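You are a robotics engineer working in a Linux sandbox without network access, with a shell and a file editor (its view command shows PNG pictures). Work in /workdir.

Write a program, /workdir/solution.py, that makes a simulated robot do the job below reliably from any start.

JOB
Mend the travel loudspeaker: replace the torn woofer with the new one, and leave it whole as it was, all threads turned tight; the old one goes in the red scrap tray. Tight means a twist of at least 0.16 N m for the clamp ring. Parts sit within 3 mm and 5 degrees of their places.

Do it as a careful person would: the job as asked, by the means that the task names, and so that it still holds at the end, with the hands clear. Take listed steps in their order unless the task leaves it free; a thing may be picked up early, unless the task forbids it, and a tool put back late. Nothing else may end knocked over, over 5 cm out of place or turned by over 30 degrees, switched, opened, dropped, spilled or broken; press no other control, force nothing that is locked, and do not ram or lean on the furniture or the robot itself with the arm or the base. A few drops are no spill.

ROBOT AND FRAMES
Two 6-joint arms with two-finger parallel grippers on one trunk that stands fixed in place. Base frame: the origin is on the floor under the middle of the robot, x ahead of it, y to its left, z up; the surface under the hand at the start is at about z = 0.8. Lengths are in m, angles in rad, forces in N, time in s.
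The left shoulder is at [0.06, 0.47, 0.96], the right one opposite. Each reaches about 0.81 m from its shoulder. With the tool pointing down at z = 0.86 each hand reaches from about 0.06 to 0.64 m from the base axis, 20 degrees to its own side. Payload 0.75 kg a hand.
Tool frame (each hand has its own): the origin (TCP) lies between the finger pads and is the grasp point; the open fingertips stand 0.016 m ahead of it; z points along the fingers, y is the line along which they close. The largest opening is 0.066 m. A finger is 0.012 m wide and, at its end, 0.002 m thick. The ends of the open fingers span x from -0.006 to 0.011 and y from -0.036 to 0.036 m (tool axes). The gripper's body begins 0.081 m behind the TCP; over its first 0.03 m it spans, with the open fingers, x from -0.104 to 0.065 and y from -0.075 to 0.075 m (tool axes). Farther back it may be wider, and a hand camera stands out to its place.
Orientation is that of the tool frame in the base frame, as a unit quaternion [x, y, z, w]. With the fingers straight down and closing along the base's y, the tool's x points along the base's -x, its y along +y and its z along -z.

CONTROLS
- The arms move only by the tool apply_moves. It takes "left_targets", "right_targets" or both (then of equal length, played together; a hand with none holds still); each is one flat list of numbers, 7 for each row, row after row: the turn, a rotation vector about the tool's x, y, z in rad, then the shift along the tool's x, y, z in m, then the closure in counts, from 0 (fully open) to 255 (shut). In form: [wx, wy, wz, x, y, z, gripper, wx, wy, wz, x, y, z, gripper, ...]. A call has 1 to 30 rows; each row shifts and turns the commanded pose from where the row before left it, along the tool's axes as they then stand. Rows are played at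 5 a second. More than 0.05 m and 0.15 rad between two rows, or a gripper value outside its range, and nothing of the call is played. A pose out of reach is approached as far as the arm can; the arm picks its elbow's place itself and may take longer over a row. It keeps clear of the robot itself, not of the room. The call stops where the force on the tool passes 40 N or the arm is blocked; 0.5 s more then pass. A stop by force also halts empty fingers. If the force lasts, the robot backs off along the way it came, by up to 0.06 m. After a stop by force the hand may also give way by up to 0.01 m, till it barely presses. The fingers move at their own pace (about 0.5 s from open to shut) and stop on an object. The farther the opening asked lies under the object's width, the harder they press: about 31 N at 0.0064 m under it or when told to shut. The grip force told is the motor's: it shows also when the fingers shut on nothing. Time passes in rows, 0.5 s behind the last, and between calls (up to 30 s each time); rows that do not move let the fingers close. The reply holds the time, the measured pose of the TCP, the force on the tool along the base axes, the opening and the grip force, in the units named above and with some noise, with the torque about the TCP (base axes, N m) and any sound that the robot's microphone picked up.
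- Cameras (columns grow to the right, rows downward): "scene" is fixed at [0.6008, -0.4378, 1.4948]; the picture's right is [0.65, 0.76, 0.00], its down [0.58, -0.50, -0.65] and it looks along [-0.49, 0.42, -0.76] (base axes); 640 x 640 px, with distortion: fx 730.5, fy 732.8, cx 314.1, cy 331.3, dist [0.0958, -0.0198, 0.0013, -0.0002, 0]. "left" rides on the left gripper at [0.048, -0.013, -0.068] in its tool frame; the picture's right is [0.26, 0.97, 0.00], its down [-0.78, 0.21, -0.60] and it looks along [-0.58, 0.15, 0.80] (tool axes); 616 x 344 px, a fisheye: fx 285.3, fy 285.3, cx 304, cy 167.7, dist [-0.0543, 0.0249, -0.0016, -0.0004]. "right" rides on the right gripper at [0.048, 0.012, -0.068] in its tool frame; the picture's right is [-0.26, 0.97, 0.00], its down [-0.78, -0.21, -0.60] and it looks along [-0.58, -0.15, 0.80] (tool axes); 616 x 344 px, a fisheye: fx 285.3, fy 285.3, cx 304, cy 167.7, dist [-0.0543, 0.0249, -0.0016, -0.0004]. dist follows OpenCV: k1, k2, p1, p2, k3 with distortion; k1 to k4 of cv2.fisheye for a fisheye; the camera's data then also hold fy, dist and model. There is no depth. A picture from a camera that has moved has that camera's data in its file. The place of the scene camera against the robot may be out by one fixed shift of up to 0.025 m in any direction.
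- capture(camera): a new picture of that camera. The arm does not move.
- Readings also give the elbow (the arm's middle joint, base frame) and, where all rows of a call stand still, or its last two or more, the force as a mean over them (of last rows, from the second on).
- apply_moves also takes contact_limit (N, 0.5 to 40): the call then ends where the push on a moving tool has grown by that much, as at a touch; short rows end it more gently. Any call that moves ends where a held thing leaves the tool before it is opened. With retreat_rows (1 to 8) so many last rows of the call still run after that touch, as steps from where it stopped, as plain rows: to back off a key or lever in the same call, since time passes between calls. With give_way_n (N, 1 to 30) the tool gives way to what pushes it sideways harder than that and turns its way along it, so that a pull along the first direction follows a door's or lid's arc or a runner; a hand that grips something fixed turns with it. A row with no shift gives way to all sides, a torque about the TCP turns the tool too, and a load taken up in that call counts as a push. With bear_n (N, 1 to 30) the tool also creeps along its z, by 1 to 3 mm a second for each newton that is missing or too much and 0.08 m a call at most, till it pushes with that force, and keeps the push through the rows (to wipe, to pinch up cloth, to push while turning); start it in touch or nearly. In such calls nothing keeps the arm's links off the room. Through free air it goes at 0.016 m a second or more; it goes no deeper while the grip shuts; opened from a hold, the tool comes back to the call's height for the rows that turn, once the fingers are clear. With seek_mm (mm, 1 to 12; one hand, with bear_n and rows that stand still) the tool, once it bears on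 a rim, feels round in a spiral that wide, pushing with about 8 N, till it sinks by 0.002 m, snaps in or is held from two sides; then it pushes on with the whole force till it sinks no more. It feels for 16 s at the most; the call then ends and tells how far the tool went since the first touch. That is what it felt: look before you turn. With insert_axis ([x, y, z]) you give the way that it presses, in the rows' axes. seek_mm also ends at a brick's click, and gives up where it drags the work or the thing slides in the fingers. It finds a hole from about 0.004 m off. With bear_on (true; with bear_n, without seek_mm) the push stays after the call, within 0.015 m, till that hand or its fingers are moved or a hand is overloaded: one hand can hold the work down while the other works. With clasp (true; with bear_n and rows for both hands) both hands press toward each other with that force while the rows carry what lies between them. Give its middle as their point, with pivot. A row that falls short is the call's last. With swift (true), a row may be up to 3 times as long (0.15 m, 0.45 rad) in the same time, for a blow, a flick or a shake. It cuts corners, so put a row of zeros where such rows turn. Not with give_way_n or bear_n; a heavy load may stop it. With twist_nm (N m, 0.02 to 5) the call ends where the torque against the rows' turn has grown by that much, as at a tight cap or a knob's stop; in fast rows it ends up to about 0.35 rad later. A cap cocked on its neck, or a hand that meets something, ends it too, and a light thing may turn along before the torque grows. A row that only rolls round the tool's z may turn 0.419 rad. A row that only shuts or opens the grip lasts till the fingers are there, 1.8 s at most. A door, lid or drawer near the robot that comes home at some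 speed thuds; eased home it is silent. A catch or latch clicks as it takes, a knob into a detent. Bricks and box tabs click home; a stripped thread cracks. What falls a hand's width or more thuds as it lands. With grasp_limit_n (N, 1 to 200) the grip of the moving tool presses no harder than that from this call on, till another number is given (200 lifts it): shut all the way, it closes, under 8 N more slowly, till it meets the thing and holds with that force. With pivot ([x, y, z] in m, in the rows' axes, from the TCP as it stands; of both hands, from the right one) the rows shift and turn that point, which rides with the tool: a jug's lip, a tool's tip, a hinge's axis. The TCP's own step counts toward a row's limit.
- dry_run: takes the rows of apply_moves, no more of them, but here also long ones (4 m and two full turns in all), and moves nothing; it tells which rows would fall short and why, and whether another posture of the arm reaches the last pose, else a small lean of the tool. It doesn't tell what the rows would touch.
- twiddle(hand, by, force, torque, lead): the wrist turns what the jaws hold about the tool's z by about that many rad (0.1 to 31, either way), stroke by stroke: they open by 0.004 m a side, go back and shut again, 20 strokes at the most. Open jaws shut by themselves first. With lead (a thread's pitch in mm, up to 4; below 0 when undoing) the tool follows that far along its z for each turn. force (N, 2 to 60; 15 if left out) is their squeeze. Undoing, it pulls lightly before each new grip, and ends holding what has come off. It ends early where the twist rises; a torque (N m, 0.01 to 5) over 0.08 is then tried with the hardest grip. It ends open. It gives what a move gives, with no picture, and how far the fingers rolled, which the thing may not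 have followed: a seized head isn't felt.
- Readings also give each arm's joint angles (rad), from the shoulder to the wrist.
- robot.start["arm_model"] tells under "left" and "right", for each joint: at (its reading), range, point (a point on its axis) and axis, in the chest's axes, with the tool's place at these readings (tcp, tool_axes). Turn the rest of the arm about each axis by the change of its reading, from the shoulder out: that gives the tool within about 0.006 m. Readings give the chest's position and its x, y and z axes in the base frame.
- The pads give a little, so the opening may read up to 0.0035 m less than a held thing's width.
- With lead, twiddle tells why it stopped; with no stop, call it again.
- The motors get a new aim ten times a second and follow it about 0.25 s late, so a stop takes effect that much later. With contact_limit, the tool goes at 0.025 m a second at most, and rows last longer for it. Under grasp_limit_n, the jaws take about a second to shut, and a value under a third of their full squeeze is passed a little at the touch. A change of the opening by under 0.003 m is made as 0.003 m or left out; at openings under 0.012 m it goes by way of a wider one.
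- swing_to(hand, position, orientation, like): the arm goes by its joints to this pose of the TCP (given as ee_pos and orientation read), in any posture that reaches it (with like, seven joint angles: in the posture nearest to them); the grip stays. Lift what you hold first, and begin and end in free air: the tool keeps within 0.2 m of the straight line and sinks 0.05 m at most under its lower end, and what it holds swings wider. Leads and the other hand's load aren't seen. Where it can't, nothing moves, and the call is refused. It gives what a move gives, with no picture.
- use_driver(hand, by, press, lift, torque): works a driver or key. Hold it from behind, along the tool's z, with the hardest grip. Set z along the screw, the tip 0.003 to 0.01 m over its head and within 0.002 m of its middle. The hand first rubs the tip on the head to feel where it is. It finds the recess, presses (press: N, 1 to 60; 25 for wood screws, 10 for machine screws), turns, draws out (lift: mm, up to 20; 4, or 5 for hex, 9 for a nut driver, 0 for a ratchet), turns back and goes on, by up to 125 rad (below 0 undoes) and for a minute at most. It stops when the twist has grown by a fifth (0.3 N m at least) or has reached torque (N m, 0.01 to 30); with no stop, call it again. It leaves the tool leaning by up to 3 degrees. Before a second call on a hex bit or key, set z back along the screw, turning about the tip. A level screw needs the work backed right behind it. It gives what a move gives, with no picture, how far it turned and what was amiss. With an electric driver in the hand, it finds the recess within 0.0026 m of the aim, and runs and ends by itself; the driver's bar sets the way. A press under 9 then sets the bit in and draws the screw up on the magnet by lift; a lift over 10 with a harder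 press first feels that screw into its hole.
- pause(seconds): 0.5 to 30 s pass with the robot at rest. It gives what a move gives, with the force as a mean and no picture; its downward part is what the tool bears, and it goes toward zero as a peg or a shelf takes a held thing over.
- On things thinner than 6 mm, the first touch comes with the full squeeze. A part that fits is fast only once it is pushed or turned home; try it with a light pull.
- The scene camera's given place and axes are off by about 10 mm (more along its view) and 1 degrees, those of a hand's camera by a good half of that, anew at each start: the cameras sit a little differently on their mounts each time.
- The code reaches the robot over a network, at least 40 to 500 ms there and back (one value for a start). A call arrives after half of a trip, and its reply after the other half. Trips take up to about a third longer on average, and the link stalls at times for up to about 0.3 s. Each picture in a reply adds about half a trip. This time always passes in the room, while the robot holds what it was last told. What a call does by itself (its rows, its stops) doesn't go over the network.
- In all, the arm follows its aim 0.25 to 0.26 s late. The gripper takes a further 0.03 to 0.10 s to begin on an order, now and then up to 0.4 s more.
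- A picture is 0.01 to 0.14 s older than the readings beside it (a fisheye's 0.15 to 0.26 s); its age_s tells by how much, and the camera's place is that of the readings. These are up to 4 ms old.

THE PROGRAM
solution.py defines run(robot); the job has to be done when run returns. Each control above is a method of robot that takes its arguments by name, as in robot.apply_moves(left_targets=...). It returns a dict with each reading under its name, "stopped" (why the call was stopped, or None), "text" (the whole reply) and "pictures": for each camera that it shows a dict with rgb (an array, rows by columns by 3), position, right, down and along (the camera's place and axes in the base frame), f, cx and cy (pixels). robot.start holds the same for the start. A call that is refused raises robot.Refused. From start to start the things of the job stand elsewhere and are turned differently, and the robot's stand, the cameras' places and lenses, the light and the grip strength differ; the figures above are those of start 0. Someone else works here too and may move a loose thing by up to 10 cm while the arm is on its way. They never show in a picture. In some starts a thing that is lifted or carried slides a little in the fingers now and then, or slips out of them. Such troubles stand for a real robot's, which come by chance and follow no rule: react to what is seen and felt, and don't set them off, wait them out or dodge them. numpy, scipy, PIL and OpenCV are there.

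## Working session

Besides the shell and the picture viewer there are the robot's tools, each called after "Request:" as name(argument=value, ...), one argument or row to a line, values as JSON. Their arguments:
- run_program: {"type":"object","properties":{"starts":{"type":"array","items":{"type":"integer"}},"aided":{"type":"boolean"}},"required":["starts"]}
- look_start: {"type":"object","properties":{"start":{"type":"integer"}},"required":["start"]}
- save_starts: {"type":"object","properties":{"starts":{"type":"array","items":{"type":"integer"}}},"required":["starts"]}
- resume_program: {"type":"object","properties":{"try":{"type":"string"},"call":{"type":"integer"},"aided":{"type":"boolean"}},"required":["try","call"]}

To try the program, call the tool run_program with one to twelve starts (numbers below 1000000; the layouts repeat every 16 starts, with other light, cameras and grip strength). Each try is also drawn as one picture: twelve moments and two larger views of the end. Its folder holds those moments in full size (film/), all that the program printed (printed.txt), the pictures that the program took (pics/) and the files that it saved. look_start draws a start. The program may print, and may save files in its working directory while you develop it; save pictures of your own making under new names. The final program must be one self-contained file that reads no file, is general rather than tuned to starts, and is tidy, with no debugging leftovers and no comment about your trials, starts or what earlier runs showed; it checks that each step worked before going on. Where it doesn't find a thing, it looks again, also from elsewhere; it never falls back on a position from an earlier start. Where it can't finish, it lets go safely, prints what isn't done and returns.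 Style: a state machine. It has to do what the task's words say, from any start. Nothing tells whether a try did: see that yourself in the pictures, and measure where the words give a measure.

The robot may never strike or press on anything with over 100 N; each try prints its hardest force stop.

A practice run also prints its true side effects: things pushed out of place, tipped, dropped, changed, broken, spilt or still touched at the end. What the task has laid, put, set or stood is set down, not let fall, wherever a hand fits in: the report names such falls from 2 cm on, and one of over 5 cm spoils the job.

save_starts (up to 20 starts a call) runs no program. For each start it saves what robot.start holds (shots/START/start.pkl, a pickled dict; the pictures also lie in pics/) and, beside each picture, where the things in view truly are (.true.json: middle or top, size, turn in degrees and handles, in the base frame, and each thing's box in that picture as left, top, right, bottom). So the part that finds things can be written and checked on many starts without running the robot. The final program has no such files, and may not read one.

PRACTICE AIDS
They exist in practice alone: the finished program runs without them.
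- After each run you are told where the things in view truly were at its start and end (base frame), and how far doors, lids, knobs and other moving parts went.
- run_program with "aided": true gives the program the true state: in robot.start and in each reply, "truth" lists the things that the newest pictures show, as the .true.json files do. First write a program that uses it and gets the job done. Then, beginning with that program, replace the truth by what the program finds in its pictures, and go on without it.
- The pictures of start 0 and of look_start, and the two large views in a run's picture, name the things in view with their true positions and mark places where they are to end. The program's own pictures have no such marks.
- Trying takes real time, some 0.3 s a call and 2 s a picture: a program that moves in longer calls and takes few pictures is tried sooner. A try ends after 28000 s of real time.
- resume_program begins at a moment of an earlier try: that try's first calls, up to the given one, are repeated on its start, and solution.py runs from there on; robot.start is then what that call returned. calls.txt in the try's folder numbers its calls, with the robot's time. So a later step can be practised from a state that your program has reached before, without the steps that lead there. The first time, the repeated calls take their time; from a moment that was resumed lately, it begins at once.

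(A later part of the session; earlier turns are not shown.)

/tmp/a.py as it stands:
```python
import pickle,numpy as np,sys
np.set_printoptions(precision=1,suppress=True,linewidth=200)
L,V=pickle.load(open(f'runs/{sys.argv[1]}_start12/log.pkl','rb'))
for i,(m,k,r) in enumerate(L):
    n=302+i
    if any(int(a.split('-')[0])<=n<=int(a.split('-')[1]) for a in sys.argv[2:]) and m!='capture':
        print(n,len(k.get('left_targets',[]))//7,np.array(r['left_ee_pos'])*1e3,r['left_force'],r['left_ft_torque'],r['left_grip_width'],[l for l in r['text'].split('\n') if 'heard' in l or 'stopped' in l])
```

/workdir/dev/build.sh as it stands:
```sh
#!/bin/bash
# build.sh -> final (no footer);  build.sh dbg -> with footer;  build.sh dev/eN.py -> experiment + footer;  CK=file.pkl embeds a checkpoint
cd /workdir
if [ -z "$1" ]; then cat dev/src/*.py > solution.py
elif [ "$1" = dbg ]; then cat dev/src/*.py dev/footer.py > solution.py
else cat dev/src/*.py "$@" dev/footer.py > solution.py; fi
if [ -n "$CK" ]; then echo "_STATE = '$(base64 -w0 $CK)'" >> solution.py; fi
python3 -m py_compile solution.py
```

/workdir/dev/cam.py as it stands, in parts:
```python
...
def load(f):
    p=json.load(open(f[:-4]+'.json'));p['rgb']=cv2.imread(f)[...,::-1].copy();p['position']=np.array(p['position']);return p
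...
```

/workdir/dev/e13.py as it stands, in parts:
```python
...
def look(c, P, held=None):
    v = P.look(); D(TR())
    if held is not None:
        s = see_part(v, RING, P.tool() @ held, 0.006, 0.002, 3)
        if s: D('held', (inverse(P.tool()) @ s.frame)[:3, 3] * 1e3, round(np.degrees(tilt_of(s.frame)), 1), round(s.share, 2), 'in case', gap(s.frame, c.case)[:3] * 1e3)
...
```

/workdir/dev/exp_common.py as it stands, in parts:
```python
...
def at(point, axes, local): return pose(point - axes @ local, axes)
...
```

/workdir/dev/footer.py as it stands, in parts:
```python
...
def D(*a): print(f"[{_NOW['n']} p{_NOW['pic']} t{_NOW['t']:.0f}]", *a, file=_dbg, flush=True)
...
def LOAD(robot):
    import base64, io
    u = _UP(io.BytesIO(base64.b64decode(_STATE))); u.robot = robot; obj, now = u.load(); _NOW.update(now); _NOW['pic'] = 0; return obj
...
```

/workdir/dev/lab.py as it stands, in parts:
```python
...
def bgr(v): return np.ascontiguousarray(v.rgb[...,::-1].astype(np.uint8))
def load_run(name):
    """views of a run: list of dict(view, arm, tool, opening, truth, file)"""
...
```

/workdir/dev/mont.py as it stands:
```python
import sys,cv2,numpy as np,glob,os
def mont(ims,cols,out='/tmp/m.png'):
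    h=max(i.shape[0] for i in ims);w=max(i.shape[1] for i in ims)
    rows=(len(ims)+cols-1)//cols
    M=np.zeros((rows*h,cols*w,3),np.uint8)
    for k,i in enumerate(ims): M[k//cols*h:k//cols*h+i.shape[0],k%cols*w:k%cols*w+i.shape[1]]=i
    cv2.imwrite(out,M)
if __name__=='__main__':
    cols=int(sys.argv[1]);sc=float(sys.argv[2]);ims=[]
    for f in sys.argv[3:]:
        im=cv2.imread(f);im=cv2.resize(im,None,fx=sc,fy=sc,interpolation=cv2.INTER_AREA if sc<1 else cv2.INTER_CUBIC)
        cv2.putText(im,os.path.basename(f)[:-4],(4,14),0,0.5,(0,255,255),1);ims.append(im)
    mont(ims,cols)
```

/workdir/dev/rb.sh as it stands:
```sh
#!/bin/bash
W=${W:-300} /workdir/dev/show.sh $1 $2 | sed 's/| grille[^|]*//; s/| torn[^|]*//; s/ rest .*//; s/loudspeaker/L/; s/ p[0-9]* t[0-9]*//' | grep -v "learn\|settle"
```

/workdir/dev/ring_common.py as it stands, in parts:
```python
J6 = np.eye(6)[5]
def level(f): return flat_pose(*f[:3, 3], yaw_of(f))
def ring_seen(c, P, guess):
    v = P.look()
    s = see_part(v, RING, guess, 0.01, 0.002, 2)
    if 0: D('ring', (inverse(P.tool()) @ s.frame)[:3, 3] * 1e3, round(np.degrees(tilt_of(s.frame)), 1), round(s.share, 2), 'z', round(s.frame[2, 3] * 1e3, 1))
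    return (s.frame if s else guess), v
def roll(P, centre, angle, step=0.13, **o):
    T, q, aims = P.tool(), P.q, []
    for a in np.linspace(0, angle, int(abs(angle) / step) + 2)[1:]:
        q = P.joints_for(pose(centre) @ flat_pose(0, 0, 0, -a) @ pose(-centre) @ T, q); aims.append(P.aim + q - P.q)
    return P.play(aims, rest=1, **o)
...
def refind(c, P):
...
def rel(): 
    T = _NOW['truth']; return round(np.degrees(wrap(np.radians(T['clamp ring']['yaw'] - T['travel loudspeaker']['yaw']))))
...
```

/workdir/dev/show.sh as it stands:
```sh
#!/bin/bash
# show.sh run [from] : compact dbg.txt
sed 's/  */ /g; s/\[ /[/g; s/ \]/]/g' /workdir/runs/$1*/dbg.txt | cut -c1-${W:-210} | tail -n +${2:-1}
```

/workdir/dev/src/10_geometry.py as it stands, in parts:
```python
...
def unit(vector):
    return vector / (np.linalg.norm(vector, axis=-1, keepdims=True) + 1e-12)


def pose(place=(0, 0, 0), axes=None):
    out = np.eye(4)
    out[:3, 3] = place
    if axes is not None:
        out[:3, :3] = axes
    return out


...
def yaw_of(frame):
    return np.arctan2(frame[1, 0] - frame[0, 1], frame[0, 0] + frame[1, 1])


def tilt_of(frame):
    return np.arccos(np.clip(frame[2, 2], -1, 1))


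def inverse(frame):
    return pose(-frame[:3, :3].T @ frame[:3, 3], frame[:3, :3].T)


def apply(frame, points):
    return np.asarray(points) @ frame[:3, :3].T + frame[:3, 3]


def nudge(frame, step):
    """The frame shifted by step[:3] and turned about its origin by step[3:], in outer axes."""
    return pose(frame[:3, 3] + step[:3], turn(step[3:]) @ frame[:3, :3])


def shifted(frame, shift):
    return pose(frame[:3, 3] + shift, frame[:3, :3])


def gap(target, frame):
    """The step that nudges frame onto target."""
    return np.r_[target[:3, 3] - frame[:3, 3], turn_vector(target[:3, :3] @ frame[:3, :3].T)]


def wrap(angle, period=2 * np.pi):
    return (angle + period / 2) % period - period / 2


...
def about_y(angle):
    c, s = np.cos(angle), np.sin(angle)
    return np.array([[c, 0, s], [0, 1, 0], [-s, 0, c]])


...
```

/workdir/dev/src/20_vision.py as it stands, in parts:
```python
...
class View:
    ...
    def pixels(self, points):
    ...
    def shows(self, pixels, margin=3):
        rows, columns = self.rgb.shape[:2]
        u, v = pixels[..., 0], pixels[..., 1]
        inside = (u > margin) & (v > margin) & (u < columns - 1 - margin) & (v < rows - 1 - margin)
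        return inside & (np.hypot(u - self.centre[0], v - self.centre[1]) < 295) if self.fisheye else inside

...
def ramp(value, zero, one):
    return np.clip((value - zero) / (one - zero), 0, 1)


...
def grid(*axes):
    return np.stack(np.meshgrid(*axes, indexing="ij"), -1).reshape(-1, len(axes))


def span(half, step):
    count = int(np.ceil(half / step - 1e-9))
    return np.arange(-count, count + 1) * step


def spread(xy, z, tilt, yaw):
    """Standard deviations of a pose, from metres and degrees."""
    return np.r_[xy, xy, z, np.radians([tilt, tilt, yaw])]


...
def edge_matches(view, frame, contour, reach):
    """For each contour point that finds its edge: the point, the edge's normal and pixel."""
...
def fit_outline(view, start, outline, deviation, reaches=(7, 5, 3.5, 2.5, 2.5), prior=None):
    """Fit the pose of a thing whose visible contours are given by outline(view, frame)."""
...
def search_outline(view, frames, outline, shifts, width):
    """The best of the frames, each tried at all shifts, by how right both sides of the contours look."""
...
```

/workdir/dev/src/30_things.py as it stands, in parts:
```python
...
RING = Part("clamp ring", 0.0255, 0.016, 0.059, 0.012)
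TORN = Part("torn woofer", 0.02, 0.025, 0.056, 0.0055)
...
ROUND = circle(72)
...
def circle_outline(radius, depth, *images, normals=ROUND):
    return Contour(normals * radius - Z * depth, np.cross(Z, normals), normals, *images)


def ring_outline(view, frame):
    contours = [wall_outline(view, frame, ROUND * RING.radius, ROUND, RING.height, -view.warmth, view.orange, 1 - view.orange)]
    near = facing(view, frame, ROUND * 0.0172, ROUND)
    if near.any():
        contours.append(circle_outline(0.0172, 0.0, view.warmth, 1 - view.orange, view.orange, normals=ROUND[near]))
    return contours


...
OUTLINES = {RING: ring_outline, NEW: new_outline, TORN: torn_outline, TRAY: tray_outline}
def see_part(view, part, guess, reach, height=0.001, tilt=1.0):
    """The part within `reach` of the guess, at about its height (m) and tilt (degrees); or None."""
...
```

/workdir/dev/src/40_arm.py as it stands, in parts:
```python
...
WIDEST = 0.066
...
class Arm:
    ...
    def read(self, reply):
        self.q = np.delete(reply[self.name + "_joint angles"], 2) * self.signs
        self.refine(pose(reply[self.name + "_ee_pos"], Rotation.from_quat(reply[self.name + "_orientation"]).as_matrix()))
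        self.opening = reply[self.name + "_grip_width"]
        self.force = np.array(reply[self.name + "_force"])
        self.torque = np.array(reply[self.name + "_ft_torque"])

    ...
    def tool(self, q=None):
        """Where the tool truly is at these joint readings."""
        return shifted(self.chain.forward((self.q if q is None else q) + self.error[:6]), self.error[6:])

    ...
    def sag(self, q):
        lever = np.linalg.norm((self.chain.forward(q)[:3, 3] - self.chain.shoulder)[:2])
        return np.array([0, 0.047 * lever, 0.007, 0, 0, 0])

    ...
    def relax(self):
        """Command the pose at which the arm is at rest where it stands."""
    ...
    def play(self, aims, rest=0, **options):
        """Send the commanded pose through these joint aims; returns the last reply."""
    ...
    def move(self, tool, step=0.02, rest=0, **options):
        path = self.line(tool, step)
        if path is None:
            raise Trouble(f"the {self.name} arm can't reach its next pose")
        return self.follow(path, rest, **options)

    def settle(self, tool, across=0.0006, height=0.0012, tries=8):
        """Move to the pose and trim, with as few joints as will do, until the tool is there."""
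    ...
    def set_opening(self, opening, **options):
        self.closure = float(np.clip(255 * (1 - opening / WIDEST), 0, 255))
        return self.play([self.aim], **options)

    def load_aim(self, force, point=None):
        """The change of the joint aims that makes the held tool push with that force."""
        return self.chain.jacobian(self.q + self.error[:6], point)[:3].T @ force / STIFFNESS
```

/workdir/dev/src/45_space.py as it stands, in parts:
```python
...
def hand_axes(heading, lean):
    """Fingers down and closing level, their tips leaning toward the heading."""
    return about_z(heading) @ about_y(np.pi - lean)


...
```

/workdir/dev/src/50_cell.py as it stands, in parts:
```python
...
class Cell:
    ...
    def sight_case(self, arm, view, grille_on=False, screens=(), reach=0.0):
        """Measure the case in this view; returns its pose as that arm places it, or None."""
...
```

```bash
cd /workdir; for r in 024 025; do echo == $r; dev/rb.sh $r | cut -c1-330 | grep -v Traceback | head -22; done; python3 /tmp/a.py 023 302-352 | tail -12;  python3 /tmp/a.py 016 302-352;  python3 /tmp/a.py 021 302-310; python3 /tmp/a.py 022 308-322
```

```text
== 024
[253] see [463.9 121.5 816.] 0.94
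[255] see [463.9 121.8 815.9] 0.9801980198019802
[261] shut left [463.7 123.6 819.4] lag [0.1 -0.3 -8.2 5.1 7.7 -2.7] F [2.4 -2.5 1.2] T [1. 6. 3.] w 49.5
[261] held [1.8 -0.1 3.5]
[263] held [2.9 -0.1 3.7] 2.0084539897284452 0.88
[302] 200 [-0.0, 0.0, -6.5] rel175 ring 342 21 864 t0 case 351 -11 -76 w 812 233 | down | open | press rel176 ring 344 18 856 t0 case 351 -12 -76 w 812 233 | cw 0.05 None | ccw -0.01 None | up
[343] 200 [-1.8, -0.2, -7.9] rel176 ring 345 18 863 t1 case 351 -12 -76 w 812 233 | down rel176 ring 346 18 856 t0 case 353 -12 -76 w 812 233 | open | press rel176 ring 346 17 856 t0 case 353 -13 -76 w 812 233 | cw 0.05 None rel119 ring 345 17 855 t0 case 352 -13 -76 w 812 233 | ccw -0.02 N
[375] 200 [0.1, 1.1, -5.9] rel177 ring 346 18 860 t1 case 352 -13 -76 w 812 233 | down rel177 ring 346 18 856 t0 case 353 -12 -76 w 812 233 | open | press rel177 ring 346 18 856 t0 case 354 -12 -76 w 812 233 | cw 0.08 None | ccw 0.02 None | up
[392] drop [-0.7, -0.6, -3.8] rel178 ring 347 18 859 t1 case 353 -11 -77 w 812 234 open rel-179 ring 345 19 850 t0 case 353 -11 -77 w 812 234
== 025
[253] see [463.8 121.4 816.1] 0.96
[255] see [463.9 121.7 815.8] 0.9603960396039604
[261] shut left [463.3 123.2 818.9] lag [0.1 -2. -2.6 -0.2 2.8 -1.1] F [0.5 -0.2 0.2] T [-4. -6. -1.] w 49.5
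[261] held [1.6 -0.4 3.2]
[263] held [2.2 -0.2 3.8] 1.8380339796381655 0.6732673267326733
[293] [-0.2, 0.6, 7.5] rel176 ring 343 19 863 t1 case 351 -11 -76 | drop [-0.1, -0.1, -0.1] rel176 ring 344 19 856 t0 case 351 -11 -76 | shut 49.7 rel176 ring 344 18 856 t0 case 351 -12 -76 | lift 0.1 -3.4 casez 0.824
[315] [-0.6, 1.0, 7.1] rel171 ring 342 21 862 t1 case 350 -10 -75 | drop [-0.1, 0.4, -0.0] rel171 ring 342 20 856 t0 case 350 -10 -75 | shut 49.7 rel171 ring 342 20 856 t0 case 350 -10 -75 | lift 0.1 -2.6 casez 0.824
[336] [-0.4, 0.9, 6.1] rel166 ring 342 21 862 t1 case 349 -8 -75 | drop [-1.3, 2.6, -0.1] rel166 ring 341 22 856 t0 case 349 -7 -75 | shut 49.7 rel166 ring 341 22 856 t0 case 349 -7 -75 | lift 0.7 -3.8 casez 0.824
[361] [0.0, 0.0, 7.0] rel161 ring 342 21 864 t0 case 348 -5 -74 | drop [2.4, -0.3, -2.0] rel161 ring 344 21 854 t9 case 348 -5 -74 | shut 50.2 rel160 ring 344 20 854 t8 case 348 -5 -74 | lift 1.6 -1.0 casez 0.824
[380] [-0.1, 1.0, 7.9] rel157 ring 342 22 863 t9 case 348 -5 -74 | drop [-2.6, 4.7, 0.1] rel160 ring 340 25 856 t0 case 348 -5 -74 | shut 49.9 rel160 ring 340 25 856 t0 case 348 -5 -74 | lift 0.8 -1.5 casez 0.824
[400] [0.0, 0.8, 6.2] rel152 ring 342 21 862 t1 case 347 -3 -74 | drop [0.0, 0.0, -1.9] rel151 ring 343 20 854 t10 case 347 -3 -74 | shut 49.7 rel149 ring 341 20 854 t7 case 347 -3 -74 | lift 3.8 -1.5 casez 0.824
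[425] [-0.2, 0.6, 6.7] rel146 ring 340 22 863 t7 case 347 -3 -74 | drop [-1.2, 0.3, -2.6] rel147 ring 339 22 854 t8 case 347 -3 -74 | shut 49.9 rel147 ring 339 22 854 t9 case 347 -3 -74 | lift 0.7 -2.4 casez 0.824
[446] [0.6, 0.6, 7.5] rel142 ring 340 24 864 t2 case 347 -3 -74 | drop [-1.0, 3.3, -0.7] rel145 ring 338 27 856 t0 case 347 -3 -74 | shut 50.1 rel145 ring 338 26 856 t0 case 347 -3 -74 | lift 1.9 -1.1 casez 0.824
[471] [-0.0, 0.7, 6.7] rel136 ring 339 27 863 t1 case 347 -3 -74 | drop [-0.3, 0.2, -0.3] rel135 ring 338 27 856 t0 case 347 -3 -74 | shut 49.7 rel135 ring 338 27 856 t0 case 346 -2 -74 | lift 0.4 -2.6 casez 0.824
[490] [0.0, 0.4, 6.6] rel131 ring 337 29 862 t1 case 345 -1 -74 | drop [0.9, 0.7, -0.3] rel132 ring 338 30 856 t0 case 346 0 -75 | shut 49.7 rel132 ring 338 30 856 t0 case 346 0 -75 | lift 0.2 -3.9 casez 0.824
[517] [1.1, -0.1, 6.5] rel126 ring 339 30 862 t1 case 346 1 -75 | drop [-0.2, 0.1, -0.0] rel126 ring 338 31 856 t0 case 346 1 -75 | shut 49.7 rel126 ring 338 31 856 t0 case 346 1 -75 | lift 2.5 -1.8 casez 0.824
[536] [-0.0, 0.6, 6.8] rel122 ring 338 31 862 t0 case 346 1 -75 | drop [-0.1, 0.1, -0.2] rel121 ring 338 31 856 t0 case 346 1 -75 | shut 49.4 rel121 ring 338 30 856 t0 case 346 1 -75 | lift 0.4 -4.6 casez 0.824
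[562] [1.0, -0.7, 7.7] rel116 ring 339 31 863 t0 case 345 2 -75 | drop [0.5, 0.1, -0.2] rel118 ring 338 32 856 t0 case 346 2 -76 | shut 49.5 rel118 ring 338 32 856 t0 case 346 2 -76 | lift 0.9 -3.1 casez 0.824
[586] [0.2, 0.4, 6.8] rel111 ring 338 34 863 t0 case 345 4 -76 | drop [-0.3, 0.2, -0.1] rel111 ring 337 34 856 t0 case 345 4 -76 | shut 49.4 rel111 ring 337 34 856 t0 case 345 4 -76 | lift 0.2 -5.3 casez 0.824
[606] [0.4, -0.1, 7.3] rel107 ring 337 35 863 t0 case 344 5 -76 | drop [0.0, 0.5, -0.4] rel107 ring 336 36 856 t0 case 344 5 -76 | shut 49.4 rel106 ring 336 36 856 t0 case 344 6 -76 | lift 0.9 -5.2 casez 0.825
[630] [0.3, -0.0, 6.6] rel102 ring 336 37 863 t1 case 343 8 -76 | drop [-0.1, 0.7, -1.0] rel102 ring 335 38 856 t0 case 343 8 -76 | shut 49.4 rel101 ring 335 38 856 t0 case 343 7 -76 | lift 0.8 -4.0 casez 0.825
333 2 [345.4  24.7 863.9] [3.1, -4.2, 13.3] [0.27, 0.15, -0.01] 0.0491 []
335 12 [345.7  25.3 863.5] [1.4, -1.9, 11.1] [0.01, 0.07, 0.02] 0.0491 []
337 15 [345.5  24.4 863.7] [-2.1, 5.3, 7.1] [-0.18, -0.05, -0.02] 0.0491 []
339 9 [344.2  25.6 873.3] [1.9, -1.8, -0.9] [0.06, 0.05, -0.02] 0.0491 []
340 4 [344.   26.1 900.9] [0.7, 0.5, -2.0] [-0.07, -0.05, 0.05] 0.0491 []
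343 3 [344.2  24.9 904.8] [1.7, -1.1, -1.9] [0.01, -0.05, -0.01] 0.0491 []
344 4 [345.3  22.9 877.3] [0.6, -1.3, 1.6] [0.1, 0.05, 0.02] 0.0491 []
345 2 [344.3  24.1 873.3] [0.6, -1.6, 0.5] [0.01, 0.01, -0.02] 0.0491 []
347 2 [344.7  23.4 870.9] [-1.3, 2.2, -0.4] [0.0, -0.02, -0.01] 0.0491 []
348 2 [345.3  24.4 869. ] [1.7, -3.4, 0.6] [0.09, 0.06, -0.03] 0.0491 []
350 6 [343.5  24.  859.7] [-0.8, 0.1, -0.9] [0.01, 0.05, -0.07] 0.0248 ['stopped in row 6 (left hand): the force on the tool passed its limit at 40 N (the readings are from after the stop); the commanded pose is now the measured one']
352 1 [343.5  23.7 859.9] [-0.2, -0.2, -0.8] [0.02, 0.02, -0.02] 0.0659 []
302 2 [344.8  24.6 873.3] [0.3, -0.1, 0.1] [0.13, 0.06, -0.03] 0.0495 []
303 2 [344.6  26.3 872.7] [-0.6, 2.1, 0.1] [-0.12, -0.05, 0.0] 0.0495 []
304 2 [344.5  26.1 868.9] [1.9, -3.5, 0.3] [0.07, 0.11, 0.01] 0.0495 []
305 2 [344.2  26.  868.9] [0.9, -1.6, 0.0] [-0.06, -0.02, -0.01] 0.0495 []
306 2 [345.2  26.8 868.8] [1.4, -1.5, -0.7] [-0.04, -0.03, 0.02] 0.0495 []
308 2 [345.4  27.5 868.6] [-1.2, 0.8, 0.3] [-0.06, -0.06, 0.0] 0.0497 ['stopped in row 2 (left hand): the force on the tool passed its limit at 40 N (the readings are from after the stop); the commanded pose is now the measured one']
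302 6 [345.9  24.7 879.8] [-0.6, 1.7, -1.8] [0.02, 0.04, -0.02] 0.0495 []
303 2 [346.8  25.3 879.2] [-3.2, 5.6, -0.7] [-0.09, -0.09, 0.01] 0.0495 []
304 2 [348.   24.2 879.4] [1.4, -2.6, 0.4] [0.07, 0.11, 0.01] 0.0495 []
306 2 [348.9  25.  868.5] [-1.4, 1.1, 0.7] [-0.02, -0.08, 0.0] 0.0495 []
308 1 [349.2  26.1 863.8] [-1.5, 2.3, 0.7] [-0.05, 0.01, -0.01] 0.0563 []
308 2 [346.6  26.3 872.6] [-0.5, 1.2, -0.8] [-0.08, -0.08, -0.02] 0.0495 []
310 1 [346.7  26.2 872.8] [-0.9, 0.8, -0.1] [-0.02, -0.03, -0.01] 0.0655 []
313 2 [346.7  26.3 872.9] [1.3, -3.5, -0.5] [0.04, 0.0, -0.01] 0.0655 []
314 1 [346.6  26.3 872.8] [1.9, -2.2, -0.4] [0.04, 0.02, 0.0] 0.0655 []
315 14 [345.9  27.7 871.1] [-1.2, 1.3, -1.0] [-0.1, -0.06, -0.01] 0.0655 []
318 2 [345.8  24.3 867.1] [-4.1, 4.4, -0.6] [-0.09, -0.08, -0.01] 0.0655 []
319 2 [345.2  24.6 867.2] [-0.6, 1.1, -0.9] [-0.05, -0.07, 0.01] 0.0655 []
320 1 [342.3  24.  864.8] [0.1, 0.5, -0.2] [-0.01, 0.04, 0.0] 0.0 ['stopped in row 1 (left hand): the held thing left the tool; the commanded pose is now the measured one']
321 2 [342.2  23.9 864.9] [-1.6, 1.7, -0.1] [0.01, -0.02, 0.01] 0.0 []
```

```bash
cd /workdir
cat > dev/e26.py <<'E'
_last = [None]
def ch(tag, out):
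    T = _NOW['truth']; L = T['travel loudspeaker']; r = T['clamp ring']; w = T['new woofer']
    s = np.array([L['centre'][0] * 1e3, L['centre'][1] * 1e3, L['yaw'], np.degrees(wrap(np.radians(w['yaw'] - L['yaw'])))])
    d = s - (s if _last[0] is None else _last[0]); _last[0] = s; d[3] = wrap(d[3], 360)
    out.append(tag + (f" {d.round().astype(int).tolist()}" if abs(d).max() > 1.5 else '') + (f" z{r['centre'][2]*1e3:.0f}t{r['tilt']}" if tag in ('drop', 'shut', 'press', 'cw') and (abs(r['centre'][2] - .856) > .0011 or r['tilt'] > 1) else ''))
def run(robot):
    c = LOAD(robot); P = c.left; held, axes, S = c.held[:3, 3], c.axes, c.S
    axis = apply(S, Z * 0.0635) + np.array([0.0007, 0.0003, 0]); rng = np.random.default_rng(SEED)
    for cycle in range(CYCLES):
        out = []; P.play([P.aim + J6 * (rng.uniform(-2.7, 1) - P.q[5])], rest=1)
        axes = hand_axes(yaw_of(P.tool() @ pose(axes=about_y(np.pi))), 0)
        P.move(at(axis + Z * 0.02, axes, held), rest=1); R, v = ring_seen(c, P, pose(apply(P.tool(), held))); held = (inverse(P.tool()) @ R)[:3, 3]
        S = c.sight_case(P, v, screens=[(R, 0.027, -0.017, 0.001)])
        if S is not None: axis[:2] = apply(S, Z * 0.045)[:2]
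        P.settle(at(axis + Z * 0.009, axes, held), 0.0007, 0.0015, 4); P.look(); T = _NOW['truth']
        ch(f"rel{rel()} off {((np.array(T['clamp ring']['centre']) - T['new woofer']['centre']) * 1e3 - [0, 0, 13]).round().astype(int).tolist()}", out)
        P.set_opening(WIDEST); R = refind(c, P); ch('drop', out)
        if R is None: D(*out); break
        P.play([P.aim + J6 * (-1.5 - P.q[5])], rest=1); R, v = ring_seen(c, P, R); R = level(R)
        axes = hand_axes(yaw_of(P.tool() @ pose(axes=about_y(np.pi))), 0)
        P.settle(at(R[:3, 3] - Z * 0.012, axes, Z * 0.016))
        P.set_opening(0.0, grasp_limit_n=4); P.look(); ch('shut', out)
        P.play([P.q - P.sag(P.q) + P.load_aim(-Z * 8)], rest=1, grasp_limit_n=200); R = ring_seen(c, P, R)[0]; axis = R[:3, 3]; ch('press', out)
        r = roll(P, axis, 2.0, twist_nm=0.1); P.look(); ch('cw' + (' STOP' if r['stopped'] else ''), out)
        if r['stopped']: P.relax()
        P.play([P.q - P.sag(P.q)], rest=1)
        r = roll(P, axis, -2.0 - rng.uniform(0.1, 1.0), twist_nm=0.1)
        if r['stopped']: P.relax()
        R, v = ring_seen(c, P, level(R)); axis = R[:3, 3]; T = P.tool(); held = (inverse(T) @ R)[:3, 3]; ch('ccw' + (' STOP' if r['stopped'] else ''), out)
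        P.move(shifted(T, Z * 0.012), step=0.002); P.move(shifted(T, Z * 0.03), rest=1); P.look(); ch(f"up z{_NOW['truth']['travel loudspeaker']['centre'][2]*1e3:.0f}", out)
        axis[2] = 0.8635; D(' | '.join(out))
SEED, CYCLES = 1, 14
E
CK=runs/014_start12/ck_0301_ring_over.pkl dev/build.sh dev/exp_common.py dev/ring_common.py dev/e26.py
```

```text
(no output)
```

Request:
resume_program(
  try="runs/014_start12",
  call=301,
  aided=true,
)

```text
start 12: the program ran to its end; ended at 746 s after 303 calls; force stops 0; side effects: none; picture: runs/030_start12/film.png
truly, at the start (base frame, m): travel loudspeaker middle [0.349, -0.016, 0.824], turned -83.0 degrees; new woofer middle [0.248, 0.019, 0.812], turned 157.0 degrees; clamp ring middle [0.345, 0.015, 0.851], turned -83.0 degrees; round grille middle [0.345, 0.015, 0.852], turned -83.0 degrees; torn woofer middle [0.345, 0.015, 0.843], turned -83.0 degrees; red scrap tray top [0.34, 0.14, 0.804], turned -87.0 degrees; scrap tray middle [0.34, 0.14, 0.812], turned -87.0 degrees; index card middle [0.59, 0.165, 0.801], turned 0.0 degrees; rubber stamp middle [0.695, 0.135, 0.833], turned -90.0 degrees; fault note middle [0.66, 0.02, 0.802], turned -82.0 degrees; bottom cover middle [0.651, -0.1, 0.802], turned -88.0 degrees; ink pad middle [0.75, 0.195, 0.805], turned -90.0 degrees
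truly, at the end (base frame, m): travel loudspeaker middle [0.307, 0.021, 0.824], turned -159.0 degrees; new woofer middle [0.337, 0.032, 0.843], turned 44.0 degrees; clamp ring middle [0.336, 0.031, 0.853], turned 116.0 degrees; round grille middle [0.463, 0.065, 0.81], turned -95.0 degrees; torn woofer middle [0.34, 0.144, 0.816], turned -77.0 degrees; red scrap tray top [0.34, 0.14, 0.804], turned -87.0 degrees; scrap tray middle [0.34, 0.14, 0.812], turned -87.0 degrees; index card middle [0.59, 0.165, 0.801], turned 0.0 degrees; fault note middle [0.66, 0.02, 0.802], turned -82.0 degrees; screw tray middle [0.6, -0.405, 0.804], turned -90.0 degrees; bottom cover middle [0.651, -0.1, 0.802], turned -88.0 degrees; battery link middle [0.624, -0.439, 0.804], turned -82.0 degrees; board screw middle [0.614, -0.378, 0.805], turned -50.0 degrees; board screw middle [0.614, -0.359, 0.805], turned -90.0 degrees; board screw middle [0.63, -0.382, 0.805], turned 30.0 degrees; rubber stamp middle [0.695, 0.135, 0.833], turned -90.0 degrees
```

```bash
cd /workdir; dev/rb.sh 030 | cut -c1-250
```

```text
[329] rel68 off [0, 0, 9] | drop | shut | press | cw | ccw | up z824
[354] rel105 off [0, 1, 10] | drop | shut | press | cw | ccw [23, 29, 77, -1] | up z842 [-2, 4, -1, 1]
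[384] rel84 off [0, 0, -1] [-12, -26, -52, 0] | drop [2, -3, -3, -4] | shut | press | cw | ccw | up z824
[411] rel-24 off [0, 0, 10] | drop | shut | press | cw | ccw [11, 30, 60, 0] | up z842 [-3, 6, 0, -10]
[439] rel-57 off [0, 1, -1] [-17, -38, -75, 0] | drop [-1, -1, 0, -2] | shut | press | cw | ccw | up z840 [-2, 4, 0, 5]
[474] rel-48 off [0, 0, -1] [-39, 19, -99, 0] | drop [0, 1, -1, -9] | shut | press | cw | ccw | up z824
[498] rel-49 off [1, 0, 8] | drop | shut | press | cw | ccw | up z824
[533] rel-45 off [1, 0, 9] | drop | shut | press | cw | ccw | up z824
[559] rel-5 off [0, 1, 9] | drop | shut | press | cw | ccw | up z824
[587] >> apply_moves ['stopped in row 3 (left hand): the torque grew by the amount asked; the commanded pose is now the measured one']
[591] >> apply_moves ['left hand out of reach, approached as far as the arm can: row 14 (row 14: joint 6 at its end (1 is at the shoulder); short by 0.002 m and 0.07 rad)', 'stopped in row 15 (left hand): the torque grew by the amount asked; the comm
[596] rel19 off [-1, 3, 8] | drop | shut [1, 1, 1, -2] | press z855t2 | cw STOP | ccw STOP [0, 0, 6, -2] | up z824 [-1, 4, 0, -4]
[604] rel-82 off [-1, -1, 8] drop [-2, -2, -1, 0] z853t6
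```

```bash
cd /workdir
python3 - <<'E'
import pickle
L,V=pickle.load(open('runs/009_start12/log.pkl','rb'))
for m,k,r in L:
    if 'heard' in r['text']: print({a:b for a,b in r.items() if a not in('truth','pictures')}); break
E
ls runs/*/pics -d | while read d; do echo $d $(ls $d | wc -l); done | awk '$2>0' | tr '\n' ' '; ls shots; cat /tmp/o.py 2>/dev/null | head -40
```

```text
{'stopped': None, 'text': "t: 77.0\nleft_ee_pos: [0.3437, 0.0281, 0.8668]\nleft_orientation: [0.911, -0.334, 0.224, 0.093]\nleft_force: [0.5, -0.7, -4.1]\nleft_ft_torque: [-0.09, -0.04, -0.01]\nleft_grip_width: 0.0566\nleft_finger_force: 33.0\nleft_joint angles: [1.054, 0.443, 0.0, 1.702, -0.281, 0.543, -2.585]\nleft_elbow: [0.1499, 0.3109, 1.2059]\nright_ee_pos: [0.3512, -0.0334, 0.8591]\nright_orientation: [0.771, 0.573, 0.226, -0.163]\nright_force: [1.7, 1.5, 26.5]\nright_ft_torque: [0.11, -0.03, 0.02]\nright_grip_width: 0.0\nright_finger_force: 25.6\nright_joint angles: [0.913, 0.44, 0.0, 1.768, 0.456, 0.435, 2.409]\nright_elbow: [0.1709, -0.3261, 1.2061]\nleft joints allow a turn about the tool's z of: [0.349, -5.585]\nchest position: [-0.0002, 0.0, 0.9602]\nchest axes: [[1.0, 0.0, 0.0003], [0.0, 1.0, -0.0001], [-0.0003, 0.0001, 1.0]]\nheard: pop", 't': 77.0, 'left_ee_pos': [0.3437, 0.0281, 0.8668], 'left_orientation': [0.911, -0.334, 0.224, 0.093], 'left_force': [0.5, -0.7, -4.1], 'left_ft_torque': [-0.09, -0.04, -0.01], 'left_grip_width': 0.0566, 'left_finger_force': 33.0, 'left_joint angles': [1.054, 0.443, 0.0, 1.702, -0.281, 0.543, -2.585], 'left_elbow': [0.1499, 0.3109, 1.2059], 'right_ee_pos': [0.3512, -0.0334, 0.8591], 'right_orientation': [0.771, 0.573, 0.226, -0.163], 'right_force': [1.7, 1.5, 26.5], 'right_ft_torque': [0.11, -0.03, 0.02], 'right_grip_width': 0.0, 'right_finger_force':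 25.6, 'right_joint angles': [0.913, 0.44, 0.0, 1.768, 0.456, 0.435, 2.409], 'right_elbow': [0.1709, -0.3261, 1.2061], "left joints allow a turn about the tool's z of": [0.349, -5.585], 'chest position': [-0.0002, 0.0, 0.9602], 'chest axes': [[1.0, 0.0, 0.0003], [0.0, 1.0, -0.0001], [-0.0003, 0.0001, 1.0]], 'heard': 'pop'}
runs/005_start13/pics 6 runs/005_start15/pics 6 runs/006_start12/pics 70 runs/007_start12/pics 6 runs/008_start12/pics 6 runs/008_start16/pics 6 runs/009_start12/pics 72 runs/010_start12/pics 42 runs/011_start12/pics 74 runs/012_start12/pics 40 runs/013_start12/pics 44 runs/014_start12/pics 30 runs/015_start12/pics 14 runs/016_start12/pics 6 runs/017_start12/pics 40 runs/018_start12/pics 114 runs/019_start12/pics 148 runs/020_start12/pics 110 runs/021_start12/pics 78 runs/022_start12/pics 28 runs/023_start12/pics 36 runs/024_start12/pics 90 runs/025_start12/pics 266 runs/026_start12/pics 42 runs/027_start12/pics 46 runs/028_start12/pics 8 runs/029_start12/pics 100 runs/030_start12/pics 208 0
1
10
11
12
13
14
15
2
3
4
5
6
7
8
9
exec(open('dev/lab.py').read())
ims=[]
xs=np.arange(.1,.75,.002);ys=np.arange(-.45,.45,.002);G=grid(xs,ys);P=np.c_[G,np.full(len(G),.8)]
for n in ('005_start13','005_start15','009'):
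    R=load_run(n)[:6];best=np.zeros((len(P),3))
    for r in R:
        v=r['view'];px=v.pixels(P);ok=v.shows(px)&(np.linalg.norm(P-v.frame[:3,3],axis=1)<.5)
        c=np.stack([sample(ch,px) for ch in v.smooth],1)*ok[:,None]
        m=c.min(1)>best.min(1);best[m]=c[m]
    im=best.reshape(len(xs),len(ys),3)[::-1,::-1]
    a=np.uint8(np.clip(im[...,::-1]*220,0,255)).copy();ims.append(a)
    g=im.min(2);b=np.uint8(np.dstack([g>.6,g>.7,g>.8])*255);ims.append(b)
mont([ims[i] for i in (0,2,4,1,3,5)],3)
```

```bash
cd /workdir; python3 dev/mont.py 4 0.5 $(for s in 0 2 4 7 9 10 13 15; do echo shots/$s/pics/000_scene.png; done)
```

```text
(no output)
```

View /tmp/m.png

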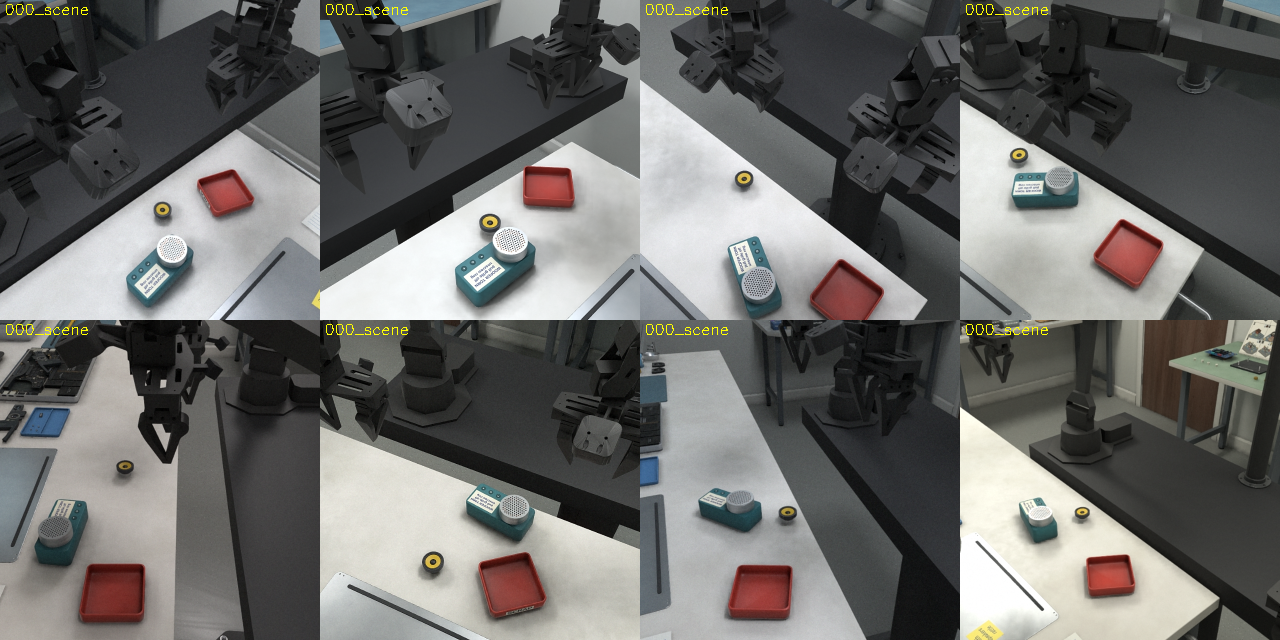

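```bash
cd /workdir; python3 /tmp/o.py && echo ok
```

```text
Traceback (most recent call last):
  File "/tmp/o.py", line 5, in <module>
    R=load_run(n)[:6];best=np.zeros((len(P),3))
      ~~~~~~~~^^^
  File "<string>", line 19, in load_run
ValueError: too many values to unpack (expected 2)
```

```bash
cd /workdir; python3 - <<'E'
import pickle
L=pickle.load(open('runs/005_start13/log.pkl','rb'));print(type(L),len(L),str(L[0])[:300])
E
sed -i "s/('005_start13','005_start15','009')/('006','009')/; s/(0,2,4,1,3,5)\],3/(0,2,1,3)],2/" /tmp/o.py; python3 /tmp/o.py && echo ok
```

```text
<class 'list'> 136 ('left', 0, array([-6.09569350e-01,  1.79681796e-01,  1.67677217e+00, -4.35153535e-34,
        1.28513868e+00, -6.90639859e-01]), {'stopped': None, 'text': 't: 1.3\nleft_ee_pos: [0.3865, 0.2398, 0.9522]\nleft_orientation: [-0.041, 0.999, 0.006, -0.01]\nleft_force: [1.9, -1.4, 1.4]\nleft_ft_torque: [
ok
```

View /tmp/m.png

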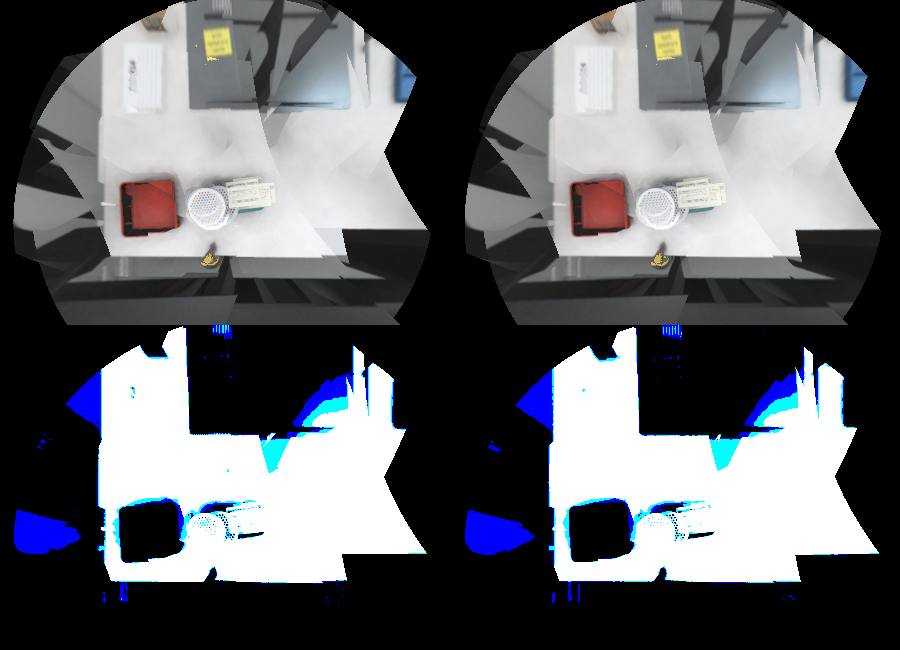

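```bash
cd /workdir; cat > /tmp/a.py <<'E'
exec(open('dev/lab.py').read())
from scipy.optimize import least_squares
data=[]
for n,sl in (('030',slice(0,70,3)),('029',slice(0,8)),('014',slice(6,20)),('017',slice(0,30,2))):
    for r in load_run(n)[sl]:
        t=r['truth'].get('clamp ring')
        if not t: continue
        v=r['view'];g=pose(np.array(t['centre'])+[-.001,-.003,.008])
        if np.linalg.norm(g[:3,3]-v.frame[:3,3])>.16: continue
        s=see_part(v,RING,g,.012,.003,3)
        if not s: print(n,r['pic'],'none');continue
        M=[edge_matches(v,s.frame,c,2.5) for c in ring_outline(v,s.frame)]
        data.append((v,s.frame,M,t,s))
print(len(data),np.mean([d[4].share for d in data]))
def res(x,ret=False):
    H,r,b1,b2,ch=x[:5];out=[]
    for i,(v,f,M,t,s) in enumerate(data):
        F=nudge(f,np.r_[x[5+5*i:8+5*i]*1e-3,x[8+5*i:10+5*i]*.01,0])
        for k,(p,n,px,_) in enumerate(M):
            l=apply(inverse(f),p);u=unit(l*[1,1,0]);low=l[:,2]<-.005
            l=u*(.0255 if k==0 else r*1e-3)-Z*H*1e-3*low[:,None]
            out.append(((px-v.pixels(apply(F,l)))*n).sum(1)-(b1,b2)[k])
        out.append((np.degrees(tilt_of(F))-t['tilt'])*np.ones(1)*.3)
    return np.concatenate(out)
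for fix in (1,0):
  x0=np.r_[16,17.2,0,0,0,np.zeros(5*len(data))]
  o=least_squares(lambda x:np.r_[res(x),x[2:4]*(30*fix),x[4]],x0,loss='soft_l1',f_scale=.4,max_nfev=12);print(o.x[:5],np.std(res(o.x)),np.std(res(x0)))
  dz=[(d[1][2,3]*1e3+o.x[7+5*i]-d[3]['centre'][2]*1e3-8) for i,d in enumerate(data)];print(np.mean(dz),np.std(dz),np.mean([d[1][2,3]*1e3-d[3]['centre'][2]*1e3-8 for d in data]))
E
python3 /tmp/a.py; python3 - <<'E'
exec(open('/workdir/dev/lab.py').read())
R=load_run('013');ims=[]
for i in (3,4,5,7,8,12,14,15,16,17):
    r=R[i];t=r['truth'].get('torn woofer')
    if not t: continue
    v=r['view'];p=v.pixels(np.array(t['centre'])+[0,-.003,.012]).astype(int);im=cv2.copyMakeBorder(bgr(v),100,100,100,100,0)[p[1]+20:p[1]+180,p[0]+20:p[0]+180]
    if im.shape[:2]==(160,160): ims.append(cv2.resize(im,None,fx=1.5,fy=1.5,interpolation=cv2.INTER_CUBIC))
mont(ims,5)
E
```

```text
029 7 none
46 0.8590486439948342
[14.94 17.16 -0.02  0.    0.  ] 0.29947762460572064 0.3982863584911695
-0.4966842713814512 0.4160481160946434 -0.7494365671559535
[15.15 16.94 -3.03 -1.43 -0.  ] 0.27406765766059143 0.3982863584911695
3.195479076813846 0.8846211174619183 -0.7494365671559535
```

View /tmp/m.png

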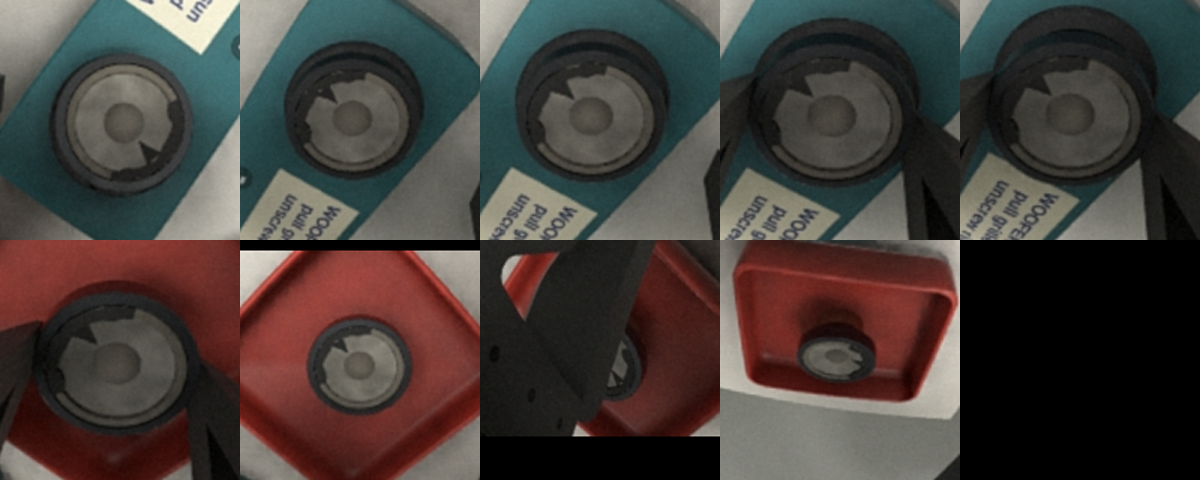

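```bash
cd /workdir; python3 - <<'E'
import re
p='dev/src/30_things.py';s=open(p).read()
s=s.replace("ROUND * RING.radius, ROUND, RING.height, -view.warmth","ROUND * RING.radius, ROUND, 0.015, -view.warmth")
open(p,'w').write(s)
E
cat > /tmp/a.py <<'E'
exec(open('dev/lab.py').read())
def t2(view, frame):
    return [circle_outline(RR, 0.0005, -view.shade, view.neutral, ramp(view.grey,0.36,0.26), 0.15)]
for RR in (0.0165,0.017):
  OUTLINES[TORN]=t2;out=[]
  for n in ('013','014','027'):
    for r in load_run(n):
        t=r['truth'].get('torn woofer')
        if not t: continue
        v=r['view'];g=pose(np.array(t['centre'])+[-.001,-.002,.0125])
        d=np.linalg.norm(g[:3,3]-v.frame[:3,3])
        if d>.2 or not v.shows(v.pixels(g[:3,3]),20): continue
        st=g
        for wide, step, width in ((.015, .0036, .002), (0.006, .0012, .0015)):
            st=search_outline(v,[st],t2,grid(span(wide,step),span(wide,step),[0.]),width)
        s=fit_outline(v,st,t2,spread(.01,.002,2,10),prior=pose([*st[:2,3],g[2,3]]))
        out.append(f"{n}/{r['pic']} d{d*1e3:.0f} "+(f"{s.support} {s.share:.2f} {(gap(s.frame,g)*U)[:3].round(1)}" if s else 'none'))
  print('\n'.join(out[:24]));print()
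E
python3 /tmp/a.py
```

```text
013/4 d121 32 0.44 [ 3.7 -0.7  0.9]
013/5 d126 60 0.83 [-0.5 -3.2  1.2]
013/6 d112 64 0.89 [-0.8 -2.9  1.2]
013/7 d100 43 0.60 [ 2.1 -4.2 -0.8]
013/8 d99 65 0.90 [-0.3 -2.8  0.6]
013/9 d99 63 0.88 [-0.8 -3.   0.7]
013/10 d99 63 0.88 [-1.2 -3.2  0.8]
013/11 d99 62 0.86 [-1.3 -3.3  0.9]
013/13 d99 68 0.94 [ 0.9 -3.5  1. ]
013/14 d98 69 0.96 [ 1.9 -3.6  0.9]
013/15 d98 64 0.89 [ 1.9 -3.2  0.9]
013/16 d162 51 0.71 [ 2.6 -3.3  1. ]
013/17 d178 13 0.18 [ 6.2 -0.3 -0.3]
013/20 d189 13 0.18 [-7.3 -7.1  0.2]
013/21 d190 57 0.79 [ 5.1 -3.5  0.1]
014/1 d194 56 0.78 [ 6.1 -3.2 -0.2]
014/2 d186 58 0.81 [ 5.8 -3.5 -0. ]
014/10 d191 32 0.44 [ 5.4 -0.7  0.3]
014/11 d182 29 0.40 [ 1.2 -3.8  0.7]
027/10 d175 51 0.71 [ 3.5 -2.8  0.4]
027/18 d172 54 0.75 [ 3.2 -3.4  0.6]
027/19 d175 36 0.50 [ 1.2 -4.6  1. ]

013/4 d121 35 0.49 [ 3.7 -0.6 -0.5]
013/5 d126 63 0.88 [ 0.1 -3.8 -0.5]
013/6 d112 64 0.89 [ 0.3 -3.9 -1.5]
013/7 d100 68 0.94 [ 0.5 -3.7 -1. ]
013/8 d99 65 0.90 [ 0.3 -3.4 -0.7]
013/9 d99 67 0.93 [-0.1 -3.8 -0.9]
013/10 d99 64 0.89 [-0.5 -3.9 -0.7]
013/11 d99 59 0.82 [-0.3 -4.3 -1.3]
013/13 d99 68 0.94 [ 1.9 -4.5 -1.2]
013/14 d98 71 0.99 [ 2.7 -4.4 -0.8]
013/15 d98 64 0.89 [ 2.9 -4.2 -1.2]
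013/16 d162 50 0.69 [ 3.  -3.6 -0.4]
013/17 d178 15 0.21 [ 6.9 -0.9  0.1]
013/20 d189 13 0.18 [-6.9 -6.5  0.5]
013/21 d190 58 0.81 [ 5.7 -2.9 -0.3]
014/1 d194 58 0.81 [ 6.4 -2.9 -0.3]
014/2 d186 60 0.83 [ 6.7 -2.6 -0.7]
014/10 d191 37 0.51 [ 6.  -1.9  1. ]
014/11 d182 28 0.39 [ 1.8 -3.4  1.2]
027/10 d175 50 0.69 [ 3.9 -1.8 -0.5]
027/18 d172 56 0.78 [ 3.9 -1.9 -0.8]
027/19 d175 52 0.72 [ 3.6 -1.9 -0.6]
```

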